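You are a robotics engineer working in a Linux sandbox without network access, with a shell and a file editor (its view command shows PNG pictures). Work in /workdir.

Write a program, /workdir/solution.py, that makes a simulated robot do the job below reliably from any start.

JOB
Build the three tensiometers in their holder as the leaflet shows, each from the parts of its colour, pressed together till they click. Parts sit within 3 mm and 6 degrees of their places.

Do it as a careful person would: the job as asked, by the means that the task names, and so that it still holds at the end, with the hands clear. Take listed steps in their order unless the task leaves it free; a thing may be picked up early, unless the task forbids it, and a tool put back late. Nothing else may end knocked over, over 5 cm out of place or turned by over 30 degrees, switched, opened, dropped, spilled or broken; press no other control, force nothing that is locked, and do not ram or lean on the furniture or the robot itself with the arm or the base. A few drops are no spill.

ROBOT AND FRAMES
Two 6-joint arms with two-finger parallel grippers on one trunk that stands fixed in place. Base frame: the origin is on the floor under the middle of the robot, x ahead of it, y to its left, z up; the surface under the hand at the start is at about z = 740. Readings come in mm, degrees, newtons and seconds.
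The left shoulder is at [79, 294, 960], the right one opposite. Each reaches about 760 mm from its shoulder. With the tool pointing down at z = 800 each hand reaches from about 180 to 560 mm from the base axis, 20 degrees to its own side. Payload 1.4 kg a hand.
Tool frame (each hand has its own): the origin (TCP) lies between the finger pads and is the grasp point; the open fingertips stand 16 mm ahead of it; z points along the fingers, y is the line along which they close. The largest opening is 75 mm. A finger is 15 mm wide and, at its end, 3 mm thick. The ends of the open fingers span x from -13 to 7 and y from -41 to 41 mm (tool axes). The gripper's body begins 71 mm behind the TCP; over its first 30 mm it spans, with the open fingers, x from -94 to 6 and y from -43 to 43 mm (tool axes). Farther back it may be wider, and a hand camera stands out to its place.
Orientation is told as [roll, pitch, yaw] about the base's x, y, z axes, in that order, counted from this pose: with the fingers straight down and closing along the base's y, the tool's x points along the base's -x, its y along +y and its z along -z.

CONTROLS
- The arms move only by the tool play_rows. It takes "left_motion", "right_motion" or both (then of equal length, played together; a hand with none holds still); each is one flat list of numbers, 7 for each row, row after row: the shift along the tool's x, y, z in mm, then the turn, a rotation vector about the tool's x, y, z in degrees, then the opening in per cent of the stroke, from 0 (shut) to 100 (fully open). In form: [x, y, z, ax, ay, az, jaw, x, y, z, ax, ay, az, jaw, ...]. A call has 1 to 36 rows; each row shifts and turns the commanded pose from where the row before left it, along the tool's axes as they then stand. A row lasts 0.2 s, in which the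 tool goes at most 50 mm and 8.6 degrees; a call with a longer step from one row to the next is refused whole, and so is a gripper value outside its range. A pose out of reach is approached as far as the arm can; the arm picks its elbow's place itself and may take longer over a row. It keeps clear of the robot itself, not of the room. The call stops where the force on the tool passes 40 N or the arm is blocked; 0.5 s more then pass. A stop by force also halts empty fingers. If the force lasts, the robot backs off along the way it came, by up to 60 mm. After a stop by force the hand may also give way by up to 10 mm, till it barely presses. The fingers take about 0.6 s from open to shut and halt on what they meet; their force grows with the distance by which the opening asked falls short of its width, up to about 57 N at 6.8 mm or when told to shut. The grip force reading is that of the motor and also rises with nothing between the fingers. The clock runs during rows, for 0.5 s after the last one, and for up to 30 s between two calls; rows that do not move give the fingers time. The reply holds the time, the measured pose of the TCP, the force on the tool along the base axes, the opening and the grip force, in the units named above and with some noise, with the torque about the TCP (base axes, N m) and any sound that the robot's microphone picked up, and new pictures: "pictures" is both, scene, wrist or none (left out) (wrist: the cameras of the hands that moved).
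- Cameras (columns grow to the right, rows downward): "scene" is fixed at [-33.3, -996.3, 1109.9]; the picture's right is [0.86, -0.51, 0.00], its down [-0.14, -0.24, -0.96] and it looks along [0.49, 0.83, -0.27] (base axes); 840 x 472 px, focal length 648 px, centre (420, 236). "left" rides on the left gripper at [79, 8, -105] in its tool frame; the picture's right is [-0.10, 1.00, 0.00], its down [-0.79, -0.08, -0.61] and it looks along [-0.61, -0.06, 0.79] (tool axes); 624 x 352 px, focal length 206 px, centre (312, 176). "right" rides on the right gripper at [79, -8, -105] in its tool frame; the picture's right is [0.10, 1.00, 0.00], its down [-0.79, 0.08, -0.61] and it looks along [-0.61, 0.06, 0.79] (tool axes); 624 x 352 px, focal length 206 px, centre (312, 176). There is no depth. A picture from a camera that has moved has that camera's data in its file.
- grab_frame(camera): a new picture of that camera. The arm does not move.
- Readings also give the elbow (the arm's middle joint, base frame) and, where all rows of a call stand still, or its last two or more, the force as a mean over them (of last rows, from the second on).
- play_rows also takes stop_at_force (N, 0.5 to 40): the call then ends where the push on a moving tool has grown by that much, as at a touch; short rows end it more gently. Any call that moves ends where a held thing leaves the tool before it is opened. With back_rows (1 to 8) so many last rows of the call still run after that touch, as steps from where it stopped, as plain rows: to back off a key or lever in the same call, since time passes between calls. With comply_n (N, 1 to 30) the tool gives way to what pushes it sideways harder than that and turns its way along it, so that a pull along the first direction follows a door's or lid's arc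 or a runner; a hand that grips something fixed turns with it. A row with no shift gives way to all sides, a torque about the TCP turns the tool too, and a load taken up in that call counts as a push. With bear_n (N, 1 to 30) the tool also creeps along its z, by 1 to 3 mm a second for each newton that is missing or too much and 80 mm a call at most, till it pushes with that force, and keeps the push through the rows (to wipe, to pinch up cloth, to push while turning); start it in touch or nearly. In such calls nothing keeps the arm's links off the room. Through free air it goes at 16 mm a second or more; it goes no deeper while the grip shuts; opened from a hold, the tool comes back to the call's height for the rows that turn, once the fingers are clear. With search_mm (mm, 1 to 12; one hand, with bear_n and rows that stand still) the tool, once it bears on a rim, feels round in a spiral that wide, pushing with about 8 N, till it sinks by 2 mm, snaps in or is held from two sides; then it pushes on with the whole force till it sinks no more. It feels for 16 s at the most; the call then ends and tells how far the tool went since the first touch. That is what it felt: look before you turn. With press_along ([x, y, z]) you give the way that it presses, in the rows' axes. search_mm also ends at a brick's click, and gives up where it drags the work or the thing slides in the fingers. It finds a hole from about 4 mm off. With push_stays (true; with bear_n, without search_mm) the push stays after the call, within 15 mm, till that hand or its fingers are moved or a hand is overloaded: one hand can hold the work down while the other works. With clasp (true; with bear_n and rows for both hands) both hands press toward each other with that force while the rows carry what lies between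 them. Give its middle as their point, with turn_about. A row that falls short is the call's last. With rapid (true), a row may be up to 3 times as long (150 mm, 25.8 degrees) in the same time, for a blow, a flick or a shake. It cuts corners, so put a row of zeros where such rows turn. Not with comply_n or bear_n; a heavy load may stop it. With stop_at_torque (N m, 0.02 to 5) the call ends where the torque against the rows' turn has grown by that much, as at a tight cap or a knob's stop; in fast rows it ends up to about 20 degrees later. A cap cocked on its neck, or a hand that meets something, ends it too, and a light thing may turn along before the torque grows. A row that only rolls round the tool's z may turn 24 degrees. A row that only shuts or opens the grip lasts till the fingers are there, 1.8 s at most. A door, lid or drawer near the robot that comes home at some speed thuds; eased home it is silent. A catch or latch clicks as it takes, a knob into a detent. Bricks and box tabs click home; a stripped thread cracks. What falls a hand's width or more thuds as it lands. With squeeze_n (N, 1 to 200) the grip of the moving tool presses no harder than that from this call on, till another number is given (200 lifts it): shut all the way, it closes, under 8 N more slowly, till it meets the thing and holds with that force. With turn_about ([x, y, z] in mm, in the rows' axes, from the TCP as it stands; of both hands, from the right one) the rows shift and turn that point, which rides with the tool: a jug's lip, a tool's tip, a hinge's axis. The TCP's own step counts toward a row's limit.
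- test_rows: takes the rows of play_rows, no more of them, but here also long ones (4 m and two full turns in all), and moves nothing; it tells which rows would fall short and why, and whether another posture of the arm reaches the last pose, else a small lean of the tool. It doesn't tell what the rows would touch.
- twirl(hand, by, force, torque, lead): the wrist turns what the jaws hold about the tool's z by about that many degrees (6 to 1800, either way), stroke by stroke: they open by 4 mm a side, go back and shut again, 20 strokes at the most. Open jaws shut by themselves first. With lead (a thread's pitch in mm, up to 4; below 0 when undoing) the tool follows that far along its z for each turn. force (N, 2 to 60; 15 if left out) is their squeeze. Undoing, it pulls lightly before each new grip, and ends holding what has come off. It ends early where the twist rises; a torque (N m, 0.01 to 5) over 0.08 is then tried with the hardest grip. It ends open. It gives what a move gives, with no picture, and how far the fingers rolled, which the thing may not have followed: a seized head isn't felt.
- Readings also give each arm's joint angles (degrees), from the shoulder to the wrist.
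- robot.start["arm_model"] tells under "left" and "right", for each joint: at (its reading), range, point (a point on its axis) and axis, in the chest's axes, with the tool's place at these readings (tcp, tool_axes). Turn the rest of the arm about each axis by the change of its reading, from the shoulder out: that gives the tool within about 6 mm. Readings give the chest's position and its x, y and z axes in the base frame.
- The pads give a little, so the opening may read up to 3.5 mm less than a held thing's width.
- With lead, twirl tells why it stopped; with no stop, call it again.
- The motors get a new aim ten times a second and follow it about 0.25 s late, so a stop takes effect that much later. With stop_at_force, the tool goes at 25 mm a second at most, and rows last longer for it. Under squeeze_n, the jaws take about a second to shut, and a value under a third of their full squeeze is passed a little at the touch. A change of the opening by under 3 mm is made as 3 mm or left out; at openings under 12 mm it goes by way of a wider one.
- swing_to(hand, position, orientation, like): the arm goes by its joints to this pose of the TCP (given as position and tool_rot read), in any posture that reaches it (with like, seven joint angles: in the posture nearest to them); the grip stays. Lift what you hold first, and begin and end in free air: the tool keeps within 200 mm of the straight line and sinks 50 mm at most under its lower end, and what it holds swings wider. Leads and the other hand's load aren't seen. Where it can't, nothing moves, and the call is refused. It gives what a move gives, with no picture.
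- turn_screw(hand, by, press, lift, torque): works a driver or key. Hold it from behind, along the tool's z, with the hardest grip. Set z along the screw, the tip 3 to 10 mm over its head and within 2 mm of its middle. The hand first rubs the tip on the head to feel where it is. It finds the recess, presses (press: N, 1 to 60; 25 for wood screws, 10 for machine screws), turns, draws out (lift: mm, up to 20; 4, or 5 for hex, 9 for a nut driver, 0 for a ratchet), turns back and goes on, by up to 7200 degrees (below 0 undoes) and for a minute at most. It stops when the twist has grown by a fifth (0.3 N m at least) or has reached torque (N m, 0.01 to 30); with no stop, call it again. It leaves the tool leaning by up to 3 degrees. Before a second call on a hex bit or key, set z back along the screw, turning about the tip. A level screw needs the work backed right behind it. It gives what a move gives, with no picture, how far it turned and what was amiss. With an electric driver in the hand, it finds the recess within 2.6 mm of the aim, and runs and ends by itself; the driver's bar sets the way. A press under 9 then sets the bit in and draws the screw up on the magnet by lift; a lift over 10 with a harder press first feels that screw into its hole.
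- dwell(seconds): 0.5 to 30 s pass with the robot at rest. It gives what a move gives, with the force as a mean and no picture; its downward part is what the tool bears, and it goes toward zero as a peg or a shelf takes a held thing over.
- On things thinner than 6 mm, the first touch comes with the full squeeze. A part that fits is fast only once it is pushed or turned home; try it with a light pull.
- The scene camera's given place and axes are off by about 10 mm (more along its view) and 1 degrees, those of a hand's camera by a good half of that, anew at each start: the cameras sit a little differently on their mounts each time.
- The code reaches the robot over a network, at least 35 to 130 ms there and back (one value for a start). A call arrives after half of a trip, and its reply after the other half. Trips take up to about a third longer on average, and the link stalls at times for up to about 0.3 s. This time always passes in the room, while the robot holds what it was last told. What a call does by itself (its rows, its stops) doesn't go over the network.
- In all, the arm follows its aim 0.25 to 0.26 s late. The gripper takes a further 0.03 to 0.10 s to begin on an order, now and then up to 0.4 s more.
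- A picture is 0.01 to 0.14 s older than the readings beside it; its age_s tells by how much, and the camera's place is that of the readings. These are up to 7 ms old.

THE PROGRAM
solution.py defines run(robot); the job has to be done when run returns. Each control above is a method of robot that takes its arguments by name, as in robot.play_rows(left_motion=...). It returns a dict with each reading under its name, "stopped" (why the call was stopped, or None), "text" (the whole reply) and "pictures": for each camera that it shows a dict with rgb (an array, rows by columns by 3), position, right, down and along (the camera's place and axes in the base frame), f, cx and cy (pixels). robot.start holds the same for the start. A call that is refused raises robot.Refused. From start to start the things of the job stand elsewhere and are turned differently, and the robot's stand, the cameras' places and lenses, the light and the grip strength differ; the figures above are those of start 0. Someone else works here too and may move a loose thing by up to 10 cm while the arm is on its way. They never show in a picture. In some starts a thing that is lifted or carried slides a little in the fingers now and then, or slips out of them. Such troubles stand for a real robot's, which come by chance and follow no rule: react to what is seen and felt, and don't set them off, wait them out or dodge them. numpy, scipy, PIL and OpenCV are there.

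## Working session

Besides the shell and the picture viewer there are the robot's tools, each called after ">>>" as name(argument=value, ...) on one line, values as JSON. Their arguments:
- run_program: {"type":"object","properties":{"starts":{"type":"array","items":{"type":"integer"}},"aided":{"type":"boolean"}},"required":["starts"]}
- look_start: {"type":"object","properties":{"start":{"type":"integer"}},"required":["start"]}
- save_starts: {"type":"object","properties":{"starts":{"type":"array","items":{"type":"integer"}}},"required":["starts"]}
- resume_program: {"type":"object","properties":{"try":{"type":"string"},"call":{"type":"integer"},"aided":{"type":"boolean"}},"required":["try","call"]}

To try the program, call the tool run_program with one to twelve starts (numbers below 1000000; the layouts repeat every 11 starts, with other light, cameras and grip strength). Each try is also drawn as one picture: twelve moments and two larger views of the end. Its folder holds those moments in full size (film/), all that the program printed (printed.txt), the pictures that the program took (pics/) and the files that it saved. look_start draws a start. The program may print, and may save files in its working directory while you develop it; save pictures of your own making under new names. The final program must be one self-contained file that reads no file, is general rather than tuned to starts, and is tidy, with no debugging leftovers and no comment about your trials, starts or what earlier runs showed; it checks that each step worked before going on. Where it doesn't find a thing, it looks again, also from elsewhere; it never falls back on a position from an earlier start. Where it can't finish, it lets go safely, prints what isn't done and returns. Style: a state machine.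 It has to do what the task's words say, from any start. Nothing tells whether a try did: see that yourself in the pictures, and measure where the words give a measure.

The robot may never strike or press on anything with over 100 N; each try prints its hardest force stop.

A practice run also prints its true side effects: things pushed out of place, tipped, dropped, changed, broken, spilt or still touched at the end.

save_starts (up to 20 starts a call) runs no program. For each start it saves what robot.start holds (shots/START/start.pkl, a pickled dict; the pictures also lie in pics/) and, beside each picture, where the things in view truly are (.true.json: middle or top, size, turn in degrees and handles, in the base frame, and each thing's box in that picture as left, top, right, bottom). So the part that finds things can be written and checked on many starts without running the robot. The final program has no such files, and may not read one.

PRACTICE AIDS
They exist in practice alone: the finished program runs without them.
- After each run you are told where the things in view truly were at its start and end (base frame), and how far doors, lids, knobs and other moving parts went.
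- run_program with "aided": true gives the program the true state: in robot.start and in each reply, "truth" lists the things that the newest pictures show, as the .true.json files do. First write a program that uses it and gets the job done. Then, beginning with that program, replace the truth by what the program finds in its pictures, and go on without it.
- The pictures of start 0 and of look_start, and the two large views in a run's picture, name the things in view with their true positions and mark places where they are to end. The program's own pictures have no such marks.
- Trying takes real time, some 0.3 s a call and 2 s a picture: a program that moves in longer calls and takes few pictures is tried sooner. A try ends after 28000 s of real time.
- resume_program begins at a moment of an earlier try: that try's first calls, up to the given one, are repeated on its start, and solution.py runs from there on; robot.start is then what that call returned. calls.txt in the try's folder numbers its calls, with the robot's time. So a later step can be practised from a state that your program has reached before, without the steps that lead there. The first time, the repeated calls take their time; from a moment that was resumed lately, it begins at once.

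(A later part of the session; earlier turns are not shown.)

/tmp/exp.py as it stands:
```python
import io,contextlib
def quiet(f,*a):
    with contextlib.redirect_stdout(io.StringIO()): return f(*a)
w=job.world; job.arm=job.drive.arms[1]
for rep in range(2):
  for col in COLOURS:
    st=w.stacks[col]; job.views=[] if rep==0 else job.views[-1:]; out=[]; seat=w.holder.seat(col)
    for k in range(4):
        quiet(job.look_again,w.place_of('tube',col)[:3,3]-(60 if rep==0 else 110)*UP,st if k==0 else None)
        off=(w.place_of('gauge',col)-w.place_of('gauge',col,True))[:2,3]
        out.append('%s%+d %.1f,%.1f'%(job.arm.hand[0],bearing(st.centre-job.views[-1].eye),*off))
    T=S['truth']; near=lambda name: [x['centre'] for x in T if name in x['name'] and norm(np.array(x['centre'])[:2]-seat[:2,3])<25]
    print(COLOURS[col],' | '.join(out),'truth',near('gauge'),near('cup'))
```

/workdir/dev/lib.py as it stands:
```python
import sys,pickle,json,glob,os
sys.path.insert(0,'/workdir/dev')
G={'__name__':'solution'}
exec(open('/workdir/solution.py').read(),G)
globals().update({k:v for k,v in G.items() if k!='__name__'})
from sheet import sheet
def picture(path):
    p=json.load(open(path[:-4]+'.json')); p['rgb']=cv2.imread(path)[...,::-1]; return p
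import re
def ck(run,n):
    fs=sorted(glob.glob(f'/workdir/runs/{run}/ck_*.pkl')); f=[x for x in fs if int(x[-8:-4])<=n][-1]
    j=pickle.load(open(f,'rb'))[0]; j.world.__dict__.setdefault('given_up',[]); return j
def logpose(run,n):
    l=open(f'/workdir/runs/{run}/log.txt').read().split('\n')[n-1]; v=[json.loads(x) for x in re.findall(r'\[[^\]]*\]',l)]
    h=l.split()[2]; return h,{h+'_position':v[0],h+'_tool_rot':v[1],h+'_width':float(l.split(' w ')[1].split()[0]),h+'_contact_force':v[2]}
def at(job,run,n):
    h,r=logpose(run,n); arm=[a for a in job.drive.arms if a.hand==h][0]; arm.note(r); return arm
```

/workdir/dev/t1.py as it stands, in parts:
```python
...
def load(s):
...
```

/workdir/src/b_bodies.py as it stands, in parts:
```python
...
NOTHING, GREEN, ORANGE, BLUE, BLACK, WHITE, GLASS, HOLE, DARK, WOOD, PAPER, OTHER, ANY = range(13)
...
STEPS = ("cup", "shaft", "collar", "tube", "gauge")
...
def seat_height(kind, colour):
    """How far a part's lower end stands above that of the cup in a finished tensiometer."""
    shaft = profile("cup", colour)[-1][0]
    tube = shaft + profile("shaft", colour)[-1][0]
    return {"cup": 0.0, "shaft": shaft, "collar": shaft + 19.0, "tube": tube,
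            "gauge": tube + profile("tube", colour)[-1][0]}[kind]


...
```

```bash
cd /workdir; rm -f /tmp/exp.py; python - <<'EOF'
import json,glob,collections
C=collections.Counter()
for f in glob.glob('shots/*/pics/*scene*.true.json'):
    for t in json.load(open(f))['things']:
        if t['tilt']==0: C[t['name'],tuple(t['size']),t['centre'][2],tuple(t['foot_top_z'])]+=1
for k,v in sorted(C.items()): print(k,v)
EOF
cd dev; python -c "
from lib import *
print([(k,seat_height(k,GREEN)) for k in STEPS])"; sed -n '/^class Part/,/^class Holder/p' ../src/b_bodies.py; grep -n "SPIGOT\|\.entry(\|seat_height" ../src/*.py | cut -c1-170
```

```text
('ceramic cup', (24.0, 24.0, 76.0), 778.0, (740.0, 816.0)) 67
('ceramic cup', (24.0, 24.0, 76.0), 790.0, (752.0, 828.0)) 12
('cup rack', (230.0, 140.0, 34.0), 757.0, (740.0, 774.0)) 23
('drip collar', (42.0, 42.0, 12.0), 746.0, (740.0, 752.0)) 93
('peg board', (230.0, 140.0, 21.0), 750.0, (740.0, 761.0)) 8
('shaft', (26.0, 26.0, 110.0), 807.0, (752.0, 862.0)) 31
('shaft', (26.0, 26.0, 150.0), 827.0, (752.0, 902.0)) 31
('vacuum gauge', (48.0, 48.0, 34.0), 757.0, (740.0, 774.0)) 66
('vacuum gauge', (48.0, 48.0, 34.0), 769.0, (752.0, 786.0)) 18
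[('cup', 0.0), ('shaft', 65.3), ('collar', 84.3), ('tube', 124.5), ('gauge', 170.0)]
class Part(Body):
    """One of the round parts; its frame is at the lower end, z toward the upper end."""

    def __init__(self, kind, colour, T=np.eye(4), sections=None, squash=1.0):
        super().__init__(T)
        self.kind, self.colour, self.scale = kind, colour, np.array([1.0, squash, 1.0])
        self.sections = np.array(profile(kind, colour) if sections is None else sections, float)
        self.length, self.radius = self.sections[-1, 1], self.sections[:, 2].max()
        self.middle = np.array([0.0, 0.0, self.length / 2])
        self.size = float(np.hypot(self.length / 2, self.radius))
        self.bore = {"collar": COLLAR_BORE, "cup": 0.0, "stack": 0.0}.get(kind, SOCKET_RADIUS)

    def __str__(self):
        return f"{COLOURS.get(self.colour, 'drip')} {self.kind}"

    def serves(self, kind, colour):
        return self.kind == kind and self.colour in (colour, BLACK)

    def at(self, T):
        return Part(self.kind, self.colour, T, self.sections)

    def resting(self, place, tilt, yaw):
        """The same part with its middle over a place and its lowest point at that height."""
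        part = self.at(pose([0, 0, 0], about(2, yaw) @ about(1, tilt)))
        return self.at(shifted(part.T, place - np.r_[part.centre[:2], part.lowest()]))

    @property
    def tilt(self):
        return angle(self.axis, UP)

    def outline(self):
        return carry(self.T, self.middle + CORNERS * [self.radius, self.radius, self.length / 2])

    def point(self, height):
        return self.T[:3, 3] + height * self.axis

    def lowest(self):
        """Height of the part's lowest point."""
        ends = self.T[2, 3] + self.sections[:, :2] * self.axis[2]
        return float((ends.min(1) - self.sections[:, 2] * norm(self.axis[:2])).min())

    def solids(self):
        return [Cylinder(self.T, low, high, radius) for low, high, radius, _ in self.sections]

    def skin(self):
        """Points that cover the part's surface, in its own frame."""
        return np.vstack([circle_samples(z * UP, radius, 8.0, OTHER)[0] for low, high, radius, _ in self.sections
                          for z in np.linspace(low, high, 2 + int((high - low) / 16))])

    def cast(self, eye, rays):
        o, d = (eye - self.T[:3, 3]) @ self.T[:3, :3] / self.scale, rays @ self.T[:3, :3] / self.scale
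        a = d[:, 0] ** 2 + d[:, 1] ** 2 + 1e-12
        closest = -(d[:, :2] @ o[:2]) / a
        miss = o[0] ** 2 + o[1] ** 2 - closest * closest * a
        inside = self.sections[:, 2] ** 2 - miss[:, None]
        half = np.sqrt(np.maximum(inside, 0) / a[:, None])
        dz = np.where(np.abs(d[:, 2:]) < 1e-9, 1e-9, d[:, 2:])
        low, high = (self.sections[:, 0] - o[2]) / dz, (self.sections[:, 1] - o[2]) / dz
        enter, leave = np.minimum(low, high), np.maximum(low, high)
        near = np.maximum(enter, closest[:, None] - half)
        hit = (inside > 0) & (near < np.minimum(leave, closest[:, None] + half)) & (near > 0)
        near = np.where(hit, near, np.inf)
        k = near.argmin(1)
        depth = near[np.arange(len(d)), k]
        surface = np.where(np.isfinite(depth), self.sections[k, 3], NOTHING).astype(int)
        if self.bore:
            half = np.sqrt(np.maximum(self.bore ** 2 - miss, 0) / a)
            in_bore = (depth == enter[:, 0]) & (np.abs(enter[:, 0] - closest) < half)
            if self.kind == "collar":
                through = in_bore & (closest + half > leave[:, 0])
                depth = np.where(through, np.inf, np.where(in_bore, closest + half, depth))
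                surface[through] = NOTHING
            else:
                surface[in_bore & (d[:, 2] > 0)] = OTHER
        return depth, surface

    def sides(self, eye, step, section, surface):
        """The two straight outlines of one section, seen from an eye in the part's frame."""
        (low, high, radius, _), away = section, norm(eye[:2])
        if away < 1.05 * radius:
            return []
        sides = (radius * heading(bearing(eye) + sign * np.degrees(np.arccos(radius / away))) for sign in (1, -1))
        return [line_samples(side + (low + 0.6) * UP, side + (high - 0.6) * UP, step, surface) for side in sides]

    def edges(self, eye, step):
        """Where the part's painted surface may end."""
        found = []
        for k, (low, high, radius, surface) in enumerate(self.sections):
            if surface == self.colour:
                found += self.sides(eye, step, self.sections[k], self.colour)
            for z, other in ((low, k - 1), (high, k + 1)):
                if surface == self.colour or (0 <= other < len(self.sections) and self.sections[other, 2] > radius):
                    found.append(circle_samples(z * UP, radius, step, self.colour))
                if self.kind == "collar":
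                    found.append(circle_samples(z * UP, self.bore, step, self.colour))
        return found


class Shape(Part):
    """A part that is known by all of its edges, not by its paint, which shows badly in the shade of the hand."""

    def edges(self, eye, step):
        radii = np.r_[self.bore, self.sections[:, 2], self.bore * (self.kind == "collar")]
        found = [side for section in self.sections for side in self.sides(eye, step, section, ANY)]
        for z, below, above in zip(np.r_[0, self.sections[:, 1]], radii, radii[1:]):
            rims = (below, above) if abs(below - above) > 2 else (max(below, above),)
            found += [circle_samples(z * UP, radius, step, ANY) for radius in rims if radius]
        return found


class Holder(Body):
../src/b_bodies.py:11:SPIGOT, SOCKET_RADIUS, COLLAR_BORE = 11.0, 6.2, 11.0
../src/b_bodies.py:31:def seat_height(kind, colour):
../src/b_bodies.py:43:        new = np.array(profile(kind, colour), float) + np.array([1, 1, 0, 0]) * seat_height(kind, colour)
../src/f_world.py:191:        return base @ pose(seat_height(kind, colour) * UP)
../src/f_world.py:195:        return Holder.TOP - Holder.FLOOR if kind == "cup" else self.stacks[colour].length - seat_height(kind, colour)
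../src/f_world.py:204:        seat, entry = self.place_of(part.kind, colour), self.entry(part.kind, colour)
../src/f_world.py:207:            guesses += [pose(x * heading(yaw) + (entry - SPIGOT + z) * UP, about(2, yaw) @ about(1, tilt)) @ pose(-part.middle)
../src/g_plan.py:246:        return max(1.0, self.world.entry(kind, colour) - 80) if kind == "collar" else 0.0
../src/g_plan.py:250:        T, entry = self.world.place_of(part.kind, colour, upright=True), self.world.entry(part.kind, colour)
../src/h_job.py:328:            aim = self.aim @ pose((self.world.entry(kind, colour) + 5) * UP)
../src/h_job.py:356:        seat, entry = self.aim, world.entry(kind, colour)
../src/h_job.py:357:        shoulder, lowest = entry - SPIGOT, self.planner.short_of_seat(kind, colour)
../src/h_job.py:376:        entry, force = self.world.entry(kind, colour), 0.0
```

```bash
cd /workdir; ls; ls /tmp/exp.py /tmp/stop /tmp/resume 2>&1; wc -l src/*; cat src/b_bodies.py
```

```text
build.py
dev
load_001.pkl
pics
runs
shots
solution.py
src
start0
v
ls: cannot access '/tmp/exp.py': No such file or directory
/tmp/resume
/tmp/stop
      0 src/__pycache__
    241 src/a_geometry.py
    343 src/b_bodies.py
    387 src/c_vision.py
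    193 src/d_arm.py
    226 src/e_finding.py
    230 src/f_world.py
    363 src/g_plan.py
    492 src/h_job.py
   2475 total
from a_geometry import *  #DEV


# ---------------------------------------------------------------- models of the things

NOTHING, GREEN, ORANGE, BLUE, BLACK, WHITE, GLASS, HOLE, DARK, WOOD, PAPER, OTHER, ANY = range(13)
COLOURS = {GREEN: "green", ORANGE: "orange", BLUE: "blue"}
STEPS = ("cup", "shaft", "collar", "tube", "gauge")
PUSH_FITS = ("shaft", "tube", "gauge")
SHAFT_LENGTH = {GREEN: 70.0, ORANGE: 110.0, BLUE: 150.0}
SPIGOT, SOCKET_RADIUS, COLLAR_BORE = 11.0, 6.2, 11.0
BOARD = 12.0
CORNERS = grid([-1, 1], [-1, 1], [-1, 1])
RESTING_TILTS = {"cup": (0, 88), "shaft": (0, 93), "collar": (0, 90), "tube": (0, 90), "gauge": (0, 58, 90, 180)}


def profile(kind, c):
    """A part as a row of cylinders from its lower end: (from, to, radius, surface)."""
    if kind == "cup":
        return [(0, 3, 7.5, WHITE), (3, 38, 10.8, WHITE), (38, 65.3, 11.95, c), (65.3, 76, 5.5, WHITE)]
    if kind == "shaft":
        n = SHAFT_LENGTH[c]
        return [(0, 17.5, 12.9, c), (17.5, n - 10.8, 9.85, c), (n - 10.8, n, 5.5, WHITE)]
    if kind == "tube":
        return [(0, 16, 12.85, c), (16, 36, 10.6, GLASS), (36, 45.5, 12.85, c), (45.5, 56, 5.5, WHITE)]
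    if kind == "gauge":
        return [(0, 17.3, 12.85, c), (17.3, 32.3, 23.8, c), (32.3, 34, 23.5, WHITE)]
    return [(0, 11.4, 20.9, BLACK)]


def seat_height(kind, colour):
    """How far a part's lower end stands above that of the cup in a finished tensiometer."""
    shaft = profile("cup", colour)[-1][0]
    tube = shaft + profile("shaft", colour)[-1][0]
    return {"cup": 0.0, "shaft": shaft, "collar": shaft + 19.0, "tube": tube,
            "gauge": tube + profile("tube", colour)[-1][0]}[kind]


def stack_profile(top, colour):
    """The profile of a tensiometer that is built up to and with one kind of part."""
    sections = []
    for kind in STEPS[:STEPS.index(top) + 1]:
        new = np.array(profile(kind, colour), float) + np.array([1, 1, 0, 0]) * seat_height(kind, colour)
        low, high = new[0, 0], new[-1, 1]
        sections = [*((a, min(b, low), r, s) for a, b, r, s in sections if a < low - 0.1), *new,
                    *((max(a, high), b, r, s) for a, b, r, s in sections if b > high)]
    return sections


class Box:
    """A solid for sight lines and clearance."""

    def __init__(self, T, low, high, surface=OTHER):
        low, high = np.array(low, float), np.array(high, float)
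        self.T, self.half, self.surface = T @ pose((low + high) / 2), (high - low) / 2, surface
        self.extent = np.abs(self.T[:3, :3]) @ self.half

    def distance(self, points):
        d = np.abs((points - self.T[:3, 3]) @ self.T[:3, :3]) - self.half
        return norm(np.maximum(d, 0)) + np.minimum(d.max(-1), 0)

    def cast(self, eye, rays):
        o, d = (eye - self.T[:3, 3]) @ self.T[:3, :3], rays @ self.T[:3, :3]
        d = np.where(np.abs(d) < 1e-9, 1e-9, d)
        a, b = (-self.half - o) / d, (self.half - o) / d
        near, far = np.minimum(a, b).max(1), np.maximum(a, b).min(1)
        hit = (near < far) & (near > 0)
        return np.where(hit, near, np.inf), np.where(hit, self.surface, NOTHING)


class Cylinder:
    """A solid for clearance, along the z of its frame."""

    def __init__(self, T, low, high, radius):
        self.T, self.half, self.radius = T @ pose([0, 0, (low + high) / 2]), (high - low) / 2, radius
        axis = self.T[:3, 2]
        self.extent = np.abs(axis) * self.half + radius * np.sqrt(np.maximum(1 - axis ** 2, 0))

    def distance(self, points):
        p = (points - self.T[:3, 3]) @ self.T[:3, :3]
        a, b = norm(p[:, :2]) - self.radius, np.abs(p[:, 2]) - self.half
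        return np.hypot(np.maximum(a, 0), np.maximum(b, 0)) + np.minimum(np.maximum(a, b), 0)


def cast_all(things, eye, rays):
    """Depth and surface of the first thing that each ray meets."""
    depth, surface = np.full(len(rays), np.inf), np.zeros(len(rays), int)
    for thing in things:
        t, s = thing.cast(eye, rays)
        nearer = t < depth
        depth[nearer], surface[nearer] = t[nearer], s[nearer]
    return depth, surface


def line_samples(a, b, step, surface):
    """Points, directions and surfaces along a straight edge."""
    a, b = np.array(a, float), np.array(b, float)
    n = int(np.clip(norm(b - a) / step, 2, 24))
    t = (np.arange(n)[:, None] + 0.5) / n
    return a + t * (b - a), np.tile(unit(b - a), (n, 1)), np.full(n, surface)


def circle_samples(centre, radius, step, surface):
    n = int(np.clip(2 * np.pi * radius / step, 12, 56))
    a = np.arange(n) * 2 * np.pi / n
    c, s = np.cos(a), np.sin(a)
    return centre + radius * np.c_[c, s, 0 * a], np.c_[-s, c, 0 * a], np.full(n, surface)


def loop_samples(corners, step, surface):
    return [line_samples(corners[i - 1], corners[i], step, surface) for i in range(len(corners))]


def box_samples(low, high, step, surface):
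    corners = [(low[0], low[1]), (high[0], low[1]), (high[0], high[1]), (low[0], high[1])]
    return (loop_samples([(*c, low[2]) for c in corners], step, surface)
            + loop_samples([(*c, high[2]) for c in corners], step, surface)
            + [line_samples((*c, low[2]), (*c, high[2]), step, surface) for c in corners])


class Body:
    """A rigid thing with a pose that the cameras can refine."""

    middle, scale, size = np.zeros(3), np.ones(3), 0.0

    def __init__(self, T):
        self.T = T

    @property
    def centre(self):
        return carry(self.T, self.middle)

    @property
    def axis(self):
        return self.T[:3, 2]

    def move(self, step):
        self.T = nudged(self.T, step, self.centre)

    def cast(self, eye, rays):
        return cast_all(self.solids(), eye, rays)

    def outline(self):
        """Points whose hull holds the body."""
        return np.vstack([carry(box.T, CORNERS * box.half) for box in self.solids()])


class Part(Body):
    """One of the round parts; its frame is at the lower end, z toward the upper end."""

    def __init__(self, kind, colour, T=np.eye(4), sections=None, squash=1.0):
        super().__init__(T)
        self.kind, self.colour, self.scale = kind, colour, np.array([1.0, squash, 1.0])
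        self.sections = np.array(profile(kind, colour) if sections is None else sections, float)
        self.length, self.radius = self.sections[-1, 1], self.sections[:, 2].max()
        self.middle = np.array([0.0, 0.0, self.length / 2])
        self.size = float(np.hypot(self.length / 2, self.radius))
        self.bore = {"collar": COLLAR_BORE, "cup": 0.0, "stack": 0.0}.get(kind, SOCKET_RADIUS)

    def __str__(self):
        return f"{COLOURS.get(self.colour, 'drip')} {self.kind}"

    def serves(self, kind, colour):
        return self.kind == kind and self.colour in (colour, BLACK)

    def at(self, T):
        return Part(self.kind, self.colour, T, self.sections)

    def resting(self, place, tilt, yaw):
        """The same part with its middle over a place and its lowest point at that height."""
        part = self.at(pose([0, 0, 0], about(2, yaw) @ about(1, tilt)))
        return self.at(shifted(part.T, place - np.r_[part.centre[:2], part.lowest()]))

    @property
    def tilt(self):
        return angle(self.axis, UP)

    def outline(self):
        return carry(self.T, self.middle + CORNERS * [self.radius, self.radius, self.length / 2])

    def point(self, height):
        return self.T[:3, 3] + height * self.axis

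    def lowest(self):
        """Height of the part's lowest point."""
        ends = self.T[2, 3] + self.sections[:, :2] * self.axis[2]
        return float((ends.min(1) - self.sections[:, 2] * norm(self.axis[:2])).min())

    def solids(self):
        return [Cylinder(self.T, low, high, radius) for low, high, radius, _ in self.sections]

    def skin(self):
        """Points that cover the part's surface, in its own frame."""
        return np.vstack([circle_samples(z * UP, radius, 8.0, OTHER)[0] for low, high, radius, _ in self.sections
                          for z in np.linspace(low, high, 2 + int((high - low) / 16))])

    def cast(self, eye, rays):
        o, d = (eye - self.T[:3, 3]) @ self.T[:3, :3] / self.scale, rays @ self.T[:3, :3] / self.scale
        a = d[:, 0] ** 2 + d[:, 1] ** 2 + 1e-12
        closest = -(d[:, :2] @ o[:2]) / a
        miss = o[0] ** 2 + o[1] ** 2 - closest * closest * a
        inside = self.sections[:, 2] ** 2 - miss[:, None]
        half = np.sqrt(np.maximum(inside, 0) / a[:, None])
        dz = np.where(np.abs(d[:, 2:]) < 1e-9, 1e-9, d[:, 2:])
        low, high = (self.sections[:, 0] - o[2]) / dz, (self.sections[:, 1] - o[2]) / dz
        enter, leave = np.minimum(low, high), np.maximum(low, high)
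        near = np.maximum(enter, closest[:, None] - half)
        hit = (inside > 0) & (near < np.minimum(leave, closest[:, None] + half)) & (near > 0)
        near = np.where(hit, near, np.inf)
        k = near.argmin(1)
        depth = near[np.arange(len(d)), k]
        surface = np.where(np.isfinite(depth), self.sections[k, 3], NOTHING).astype(int)
        if self.bore:
            half = np.sqrt(np.maximum(self.bore ** 2 - miss, 0) / a)
            in_bore = (depth == enter[:, 0]) & (np.abs(enter[:, 0] - closest) < half)
            if self.kind == "collar":
                through = in_bore & (closest + half > leave[:, 0])
                depth = np.where(through, np.inf, np.where(in_bore, closest + half, depth))
                surface[through] = NOTHING
            else:
                surface[in_bore & (d[:, 2] > 0)] = OTHER
        return depth, surface

    def sides(self, eye, step, section, surface):
        """The two straight outlines of one section, seen from an eye in the part's frame."""
        (low, high, radius, _), away = section, norm(eye[:2])
        if away < 1.05 * radius:
            return []
        sides = (radius * heading(bearing(eye) + sign * np.degrees(np.arccos(radius / away))) for sign in (1, -1))
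        return [line_samples(side + (low + 0.6) * UP, side + (high - 0.6) * UP, step, surface) for side in sides]

    def edges(self, eye, step):
        """Where the part's painted surface may end."""
        found = []
        for k, (low, high, radius, surface) in enumerate(self.sections):
            if surface == self.colour:
                found += self.sides(eye, step, self.sections[k], self.colour)
            for z, other in ((low, k - 1), (high, k + 1)):
                if surface == self.colour or (0 <= other < len(self.sections) and self.sections[other, 2] > radius):
                    found.append(circle_samples(z * UP, radius, step, self.colour))
                if self.kind == "collar":
                    found.append(circle_samples(z * UP, self.bore, step, self.colour))
        return found


class Shape(Part):
    """A part that is known by all of its edges, not by its paint, which shows badly in the shade of the hand."""

    def edges(self, eye, step):
        radii = np.r_[self.bore, self.sections[:, 2], self.bore * (self.kind == "collar")]
        found = [side for section in self.sections for side in self.sides(eye, step, section, ANY)]
        for z, below, above in zip(np.r_[0, self.sections[:, 1]], radii, radii[1:]):
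            rims = (below, above) if abs(below - above) > 2 else (max(below, above),)
            found += [circle_samples(z * UP, radius, step, ANY) for radius in rims if radius]
        return found


class Holder(Body):
    """The holder; its frame is on the bench under the middle hole, x away from the colour marks."""

    middle = np.array([0.0, 0.0, 25.0])
    size = 165.0
    TOP, HOLE_RADIUS, FLOOR = 44.0, 11.5, 12.0
    SLOT = {GREEN: 95.0, ORANGE: 0.0, BLUE: -95.0}
    BLOCK = ((-25.0, -135.0, BOARD), (25.0, 135.0, TOP))
    PLATE_MARK, FACE_MARK, MARK_HALF = (-42.0, -28.0), (16.0, 39.0), 22.0
    MARK = np.array([-29.0, 0.0, 21.0])

    def solids(self):
        return [Box(self.T, *self.BLOCK, DARK), Box(self.T, (-45, -140, 0), (30, 140, BOARD)),
                Box(self.T, (-16, -163, 0), (10, 163, 8))]

    def seat(self, colour):
        return self.T @ pose([0.0, self.SLOT[colour], self.FLOOR])

    def cast(self, eye, rays):
        depth, surface = super().cast(eye, rays)
        x, y, z = carry(inverse(self.T), eye + np.minimum(depth, 1e5)[:, None] * rays).T
        on_plate = (np.abs(z - BOARD) < 0.01) & (x > self.PLATE_MARK[0]) & (x < self.PLATE_MARK[1])
        on_face = (np.abs(x - self.BLOCK[0][0]) < 0.01) & (z > self.FACE_MARK[0]) & (z < self.FACE_MARK[1])
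        for colour, slot in self.SLOT.items():
            surface[(on_plate | on_face) & (np.abs(y - slot) < self.MARK_HALF)] = colour
            surface[(np.abs(z - self.TOP) < 0.01) & (np.hypot(x, y - slot) < self.HOLE_RADIUS)] = HOLE
        return depth, surface

    def edges(self, eye, step):
        found = box_samples(*self.BLOCK, 2 * step, DARK)
        (x0, x1), (z0, z1), face = self.PLATE_MARK, self.FACE_MARK, self.BLOCK[0][0]
        for colour, slot in self.SLOT.items():
            a, b = slot - self.MARK_HALF, slot + self.MARK_HALF
            found += loop_samples([(x0, a, BOARD), (x1, a, BOARD), (x1, b, BOARD), (x0, b, BOARD)], 2 * step, colour)
            found += loop_samples([(face, a, z0), (face, a, z1), (face, b, z1), (face, b, z0)], 2 * step, colour)
            found.append(circle_samples(np.array([0, slot, self.TOP]), self.HOLE_RADIUS, 1.5 * step, HOLE))
        return found


class Rack(Body):
    """A wooden board with pegs; the cup rack also has a block with holes along its front."""

    middle = np.array([0.0, 0.0, 8.0])
    size = 136.0
    PLATE, BLOCK = ((-69.0, -114.5, 0.0), (69.0, 114.5, BOARD)), ((-69.0, -114.5, BOARD), (-23.0, 114.5, 34.0))

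    def __init__(self, T, with_block):
        super().__init__(T)
        self.boxes = [self.PLATE, self.BLOCK][:1 + with_block]
        self.pegs = grid([44.5] if with_block else [-44.5, 44.5], [-82, 0, 82], [BOARD])

    def solids(self):
        return ([Box(self.T, *box, WOOD) for box in self.boxes]
                + [Box(self.T @ pose(peg), (-4.5, -4.5, 0), (4.5, 4.5, 9), WOOD) for peg in self.pegs])

    def edges(self, eye, step):
        return [edge for box in self.boxes for edge in box_samples(*box, 3 * step, WOOD)]


class Leaflet(Body):
    """The leaflet on its stand; its frame is at the middle of the sheet's lower edge."""

    middle = np.array([70.0, 0.0, 130.0])
    size = 265.0
    SHEET, HALF, HEIGHT = pose([0.0, 0.0, 2.0], about(1, 28.0)), 210.0, 297.0

    def solids(self):
        return [Box(self.T @ self.SHEET, (0, -self.HALF, 0), (3, self.HALF, self.HEIGHT), PAPER),
                Box(self.T, (3, -self.HALF, 0), (180, self.HALF, 1.5)), Box(self.T, (90, -150, 0), (170, 150, 150))]

    def edges(self, eye, step):
        corners = [(0, -self.HALF, 0), (0, self.HALF, 0), (0, self.HALF, self.HEIGHT), (0, -self.HALF, self.HEIGHT)]
        return loop_samples(carry(self.SHEET, corners), 3 * step, PAPER)


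FINGER_TIP = [(7, 0.15, 16), (-6.4, 0, 16), (7, 2.7, 16), (-6.4, 2.7, 16),
              (7, 0, -10.7), (-28.3, 0.9, -10.7), (7, 7.4, -10.7), (-28.3, 7.4, -10.7)]
FINGER_ROOT = FINGER_TIP[4:] + [(-55, 1.9, -43), (7.4, 22.1, -47.1), (9, 26.5, -57), (9, 26.5, -64),
                                (9, 0, -64), (-55, 26, -64), (-55, 2, -64)]
FINGER_EDGES = [((-11, 0.2, 10.4), (-37.3, 1.3, -21.6), -1), ((7, 3.4, 12), (7, 6.7, -6.7), 1),
                ((7, 8.6, -13.6), (7.4, 20.9, -44.2), 1), ((7, 0.9, 16), (7, 2.0, 16), 0)]
PALM = [(x, y, z) for x, z in ((9, -69), (9, -95), (-66, -66), (-66, -130)) for y in (-44, 44)]


def finger_points(points, side, opening):
    return (np.array(points, float) + [0, opening / 2, 0]) * [1, side, 1]wc: src/__pycache__: Is a directory
```

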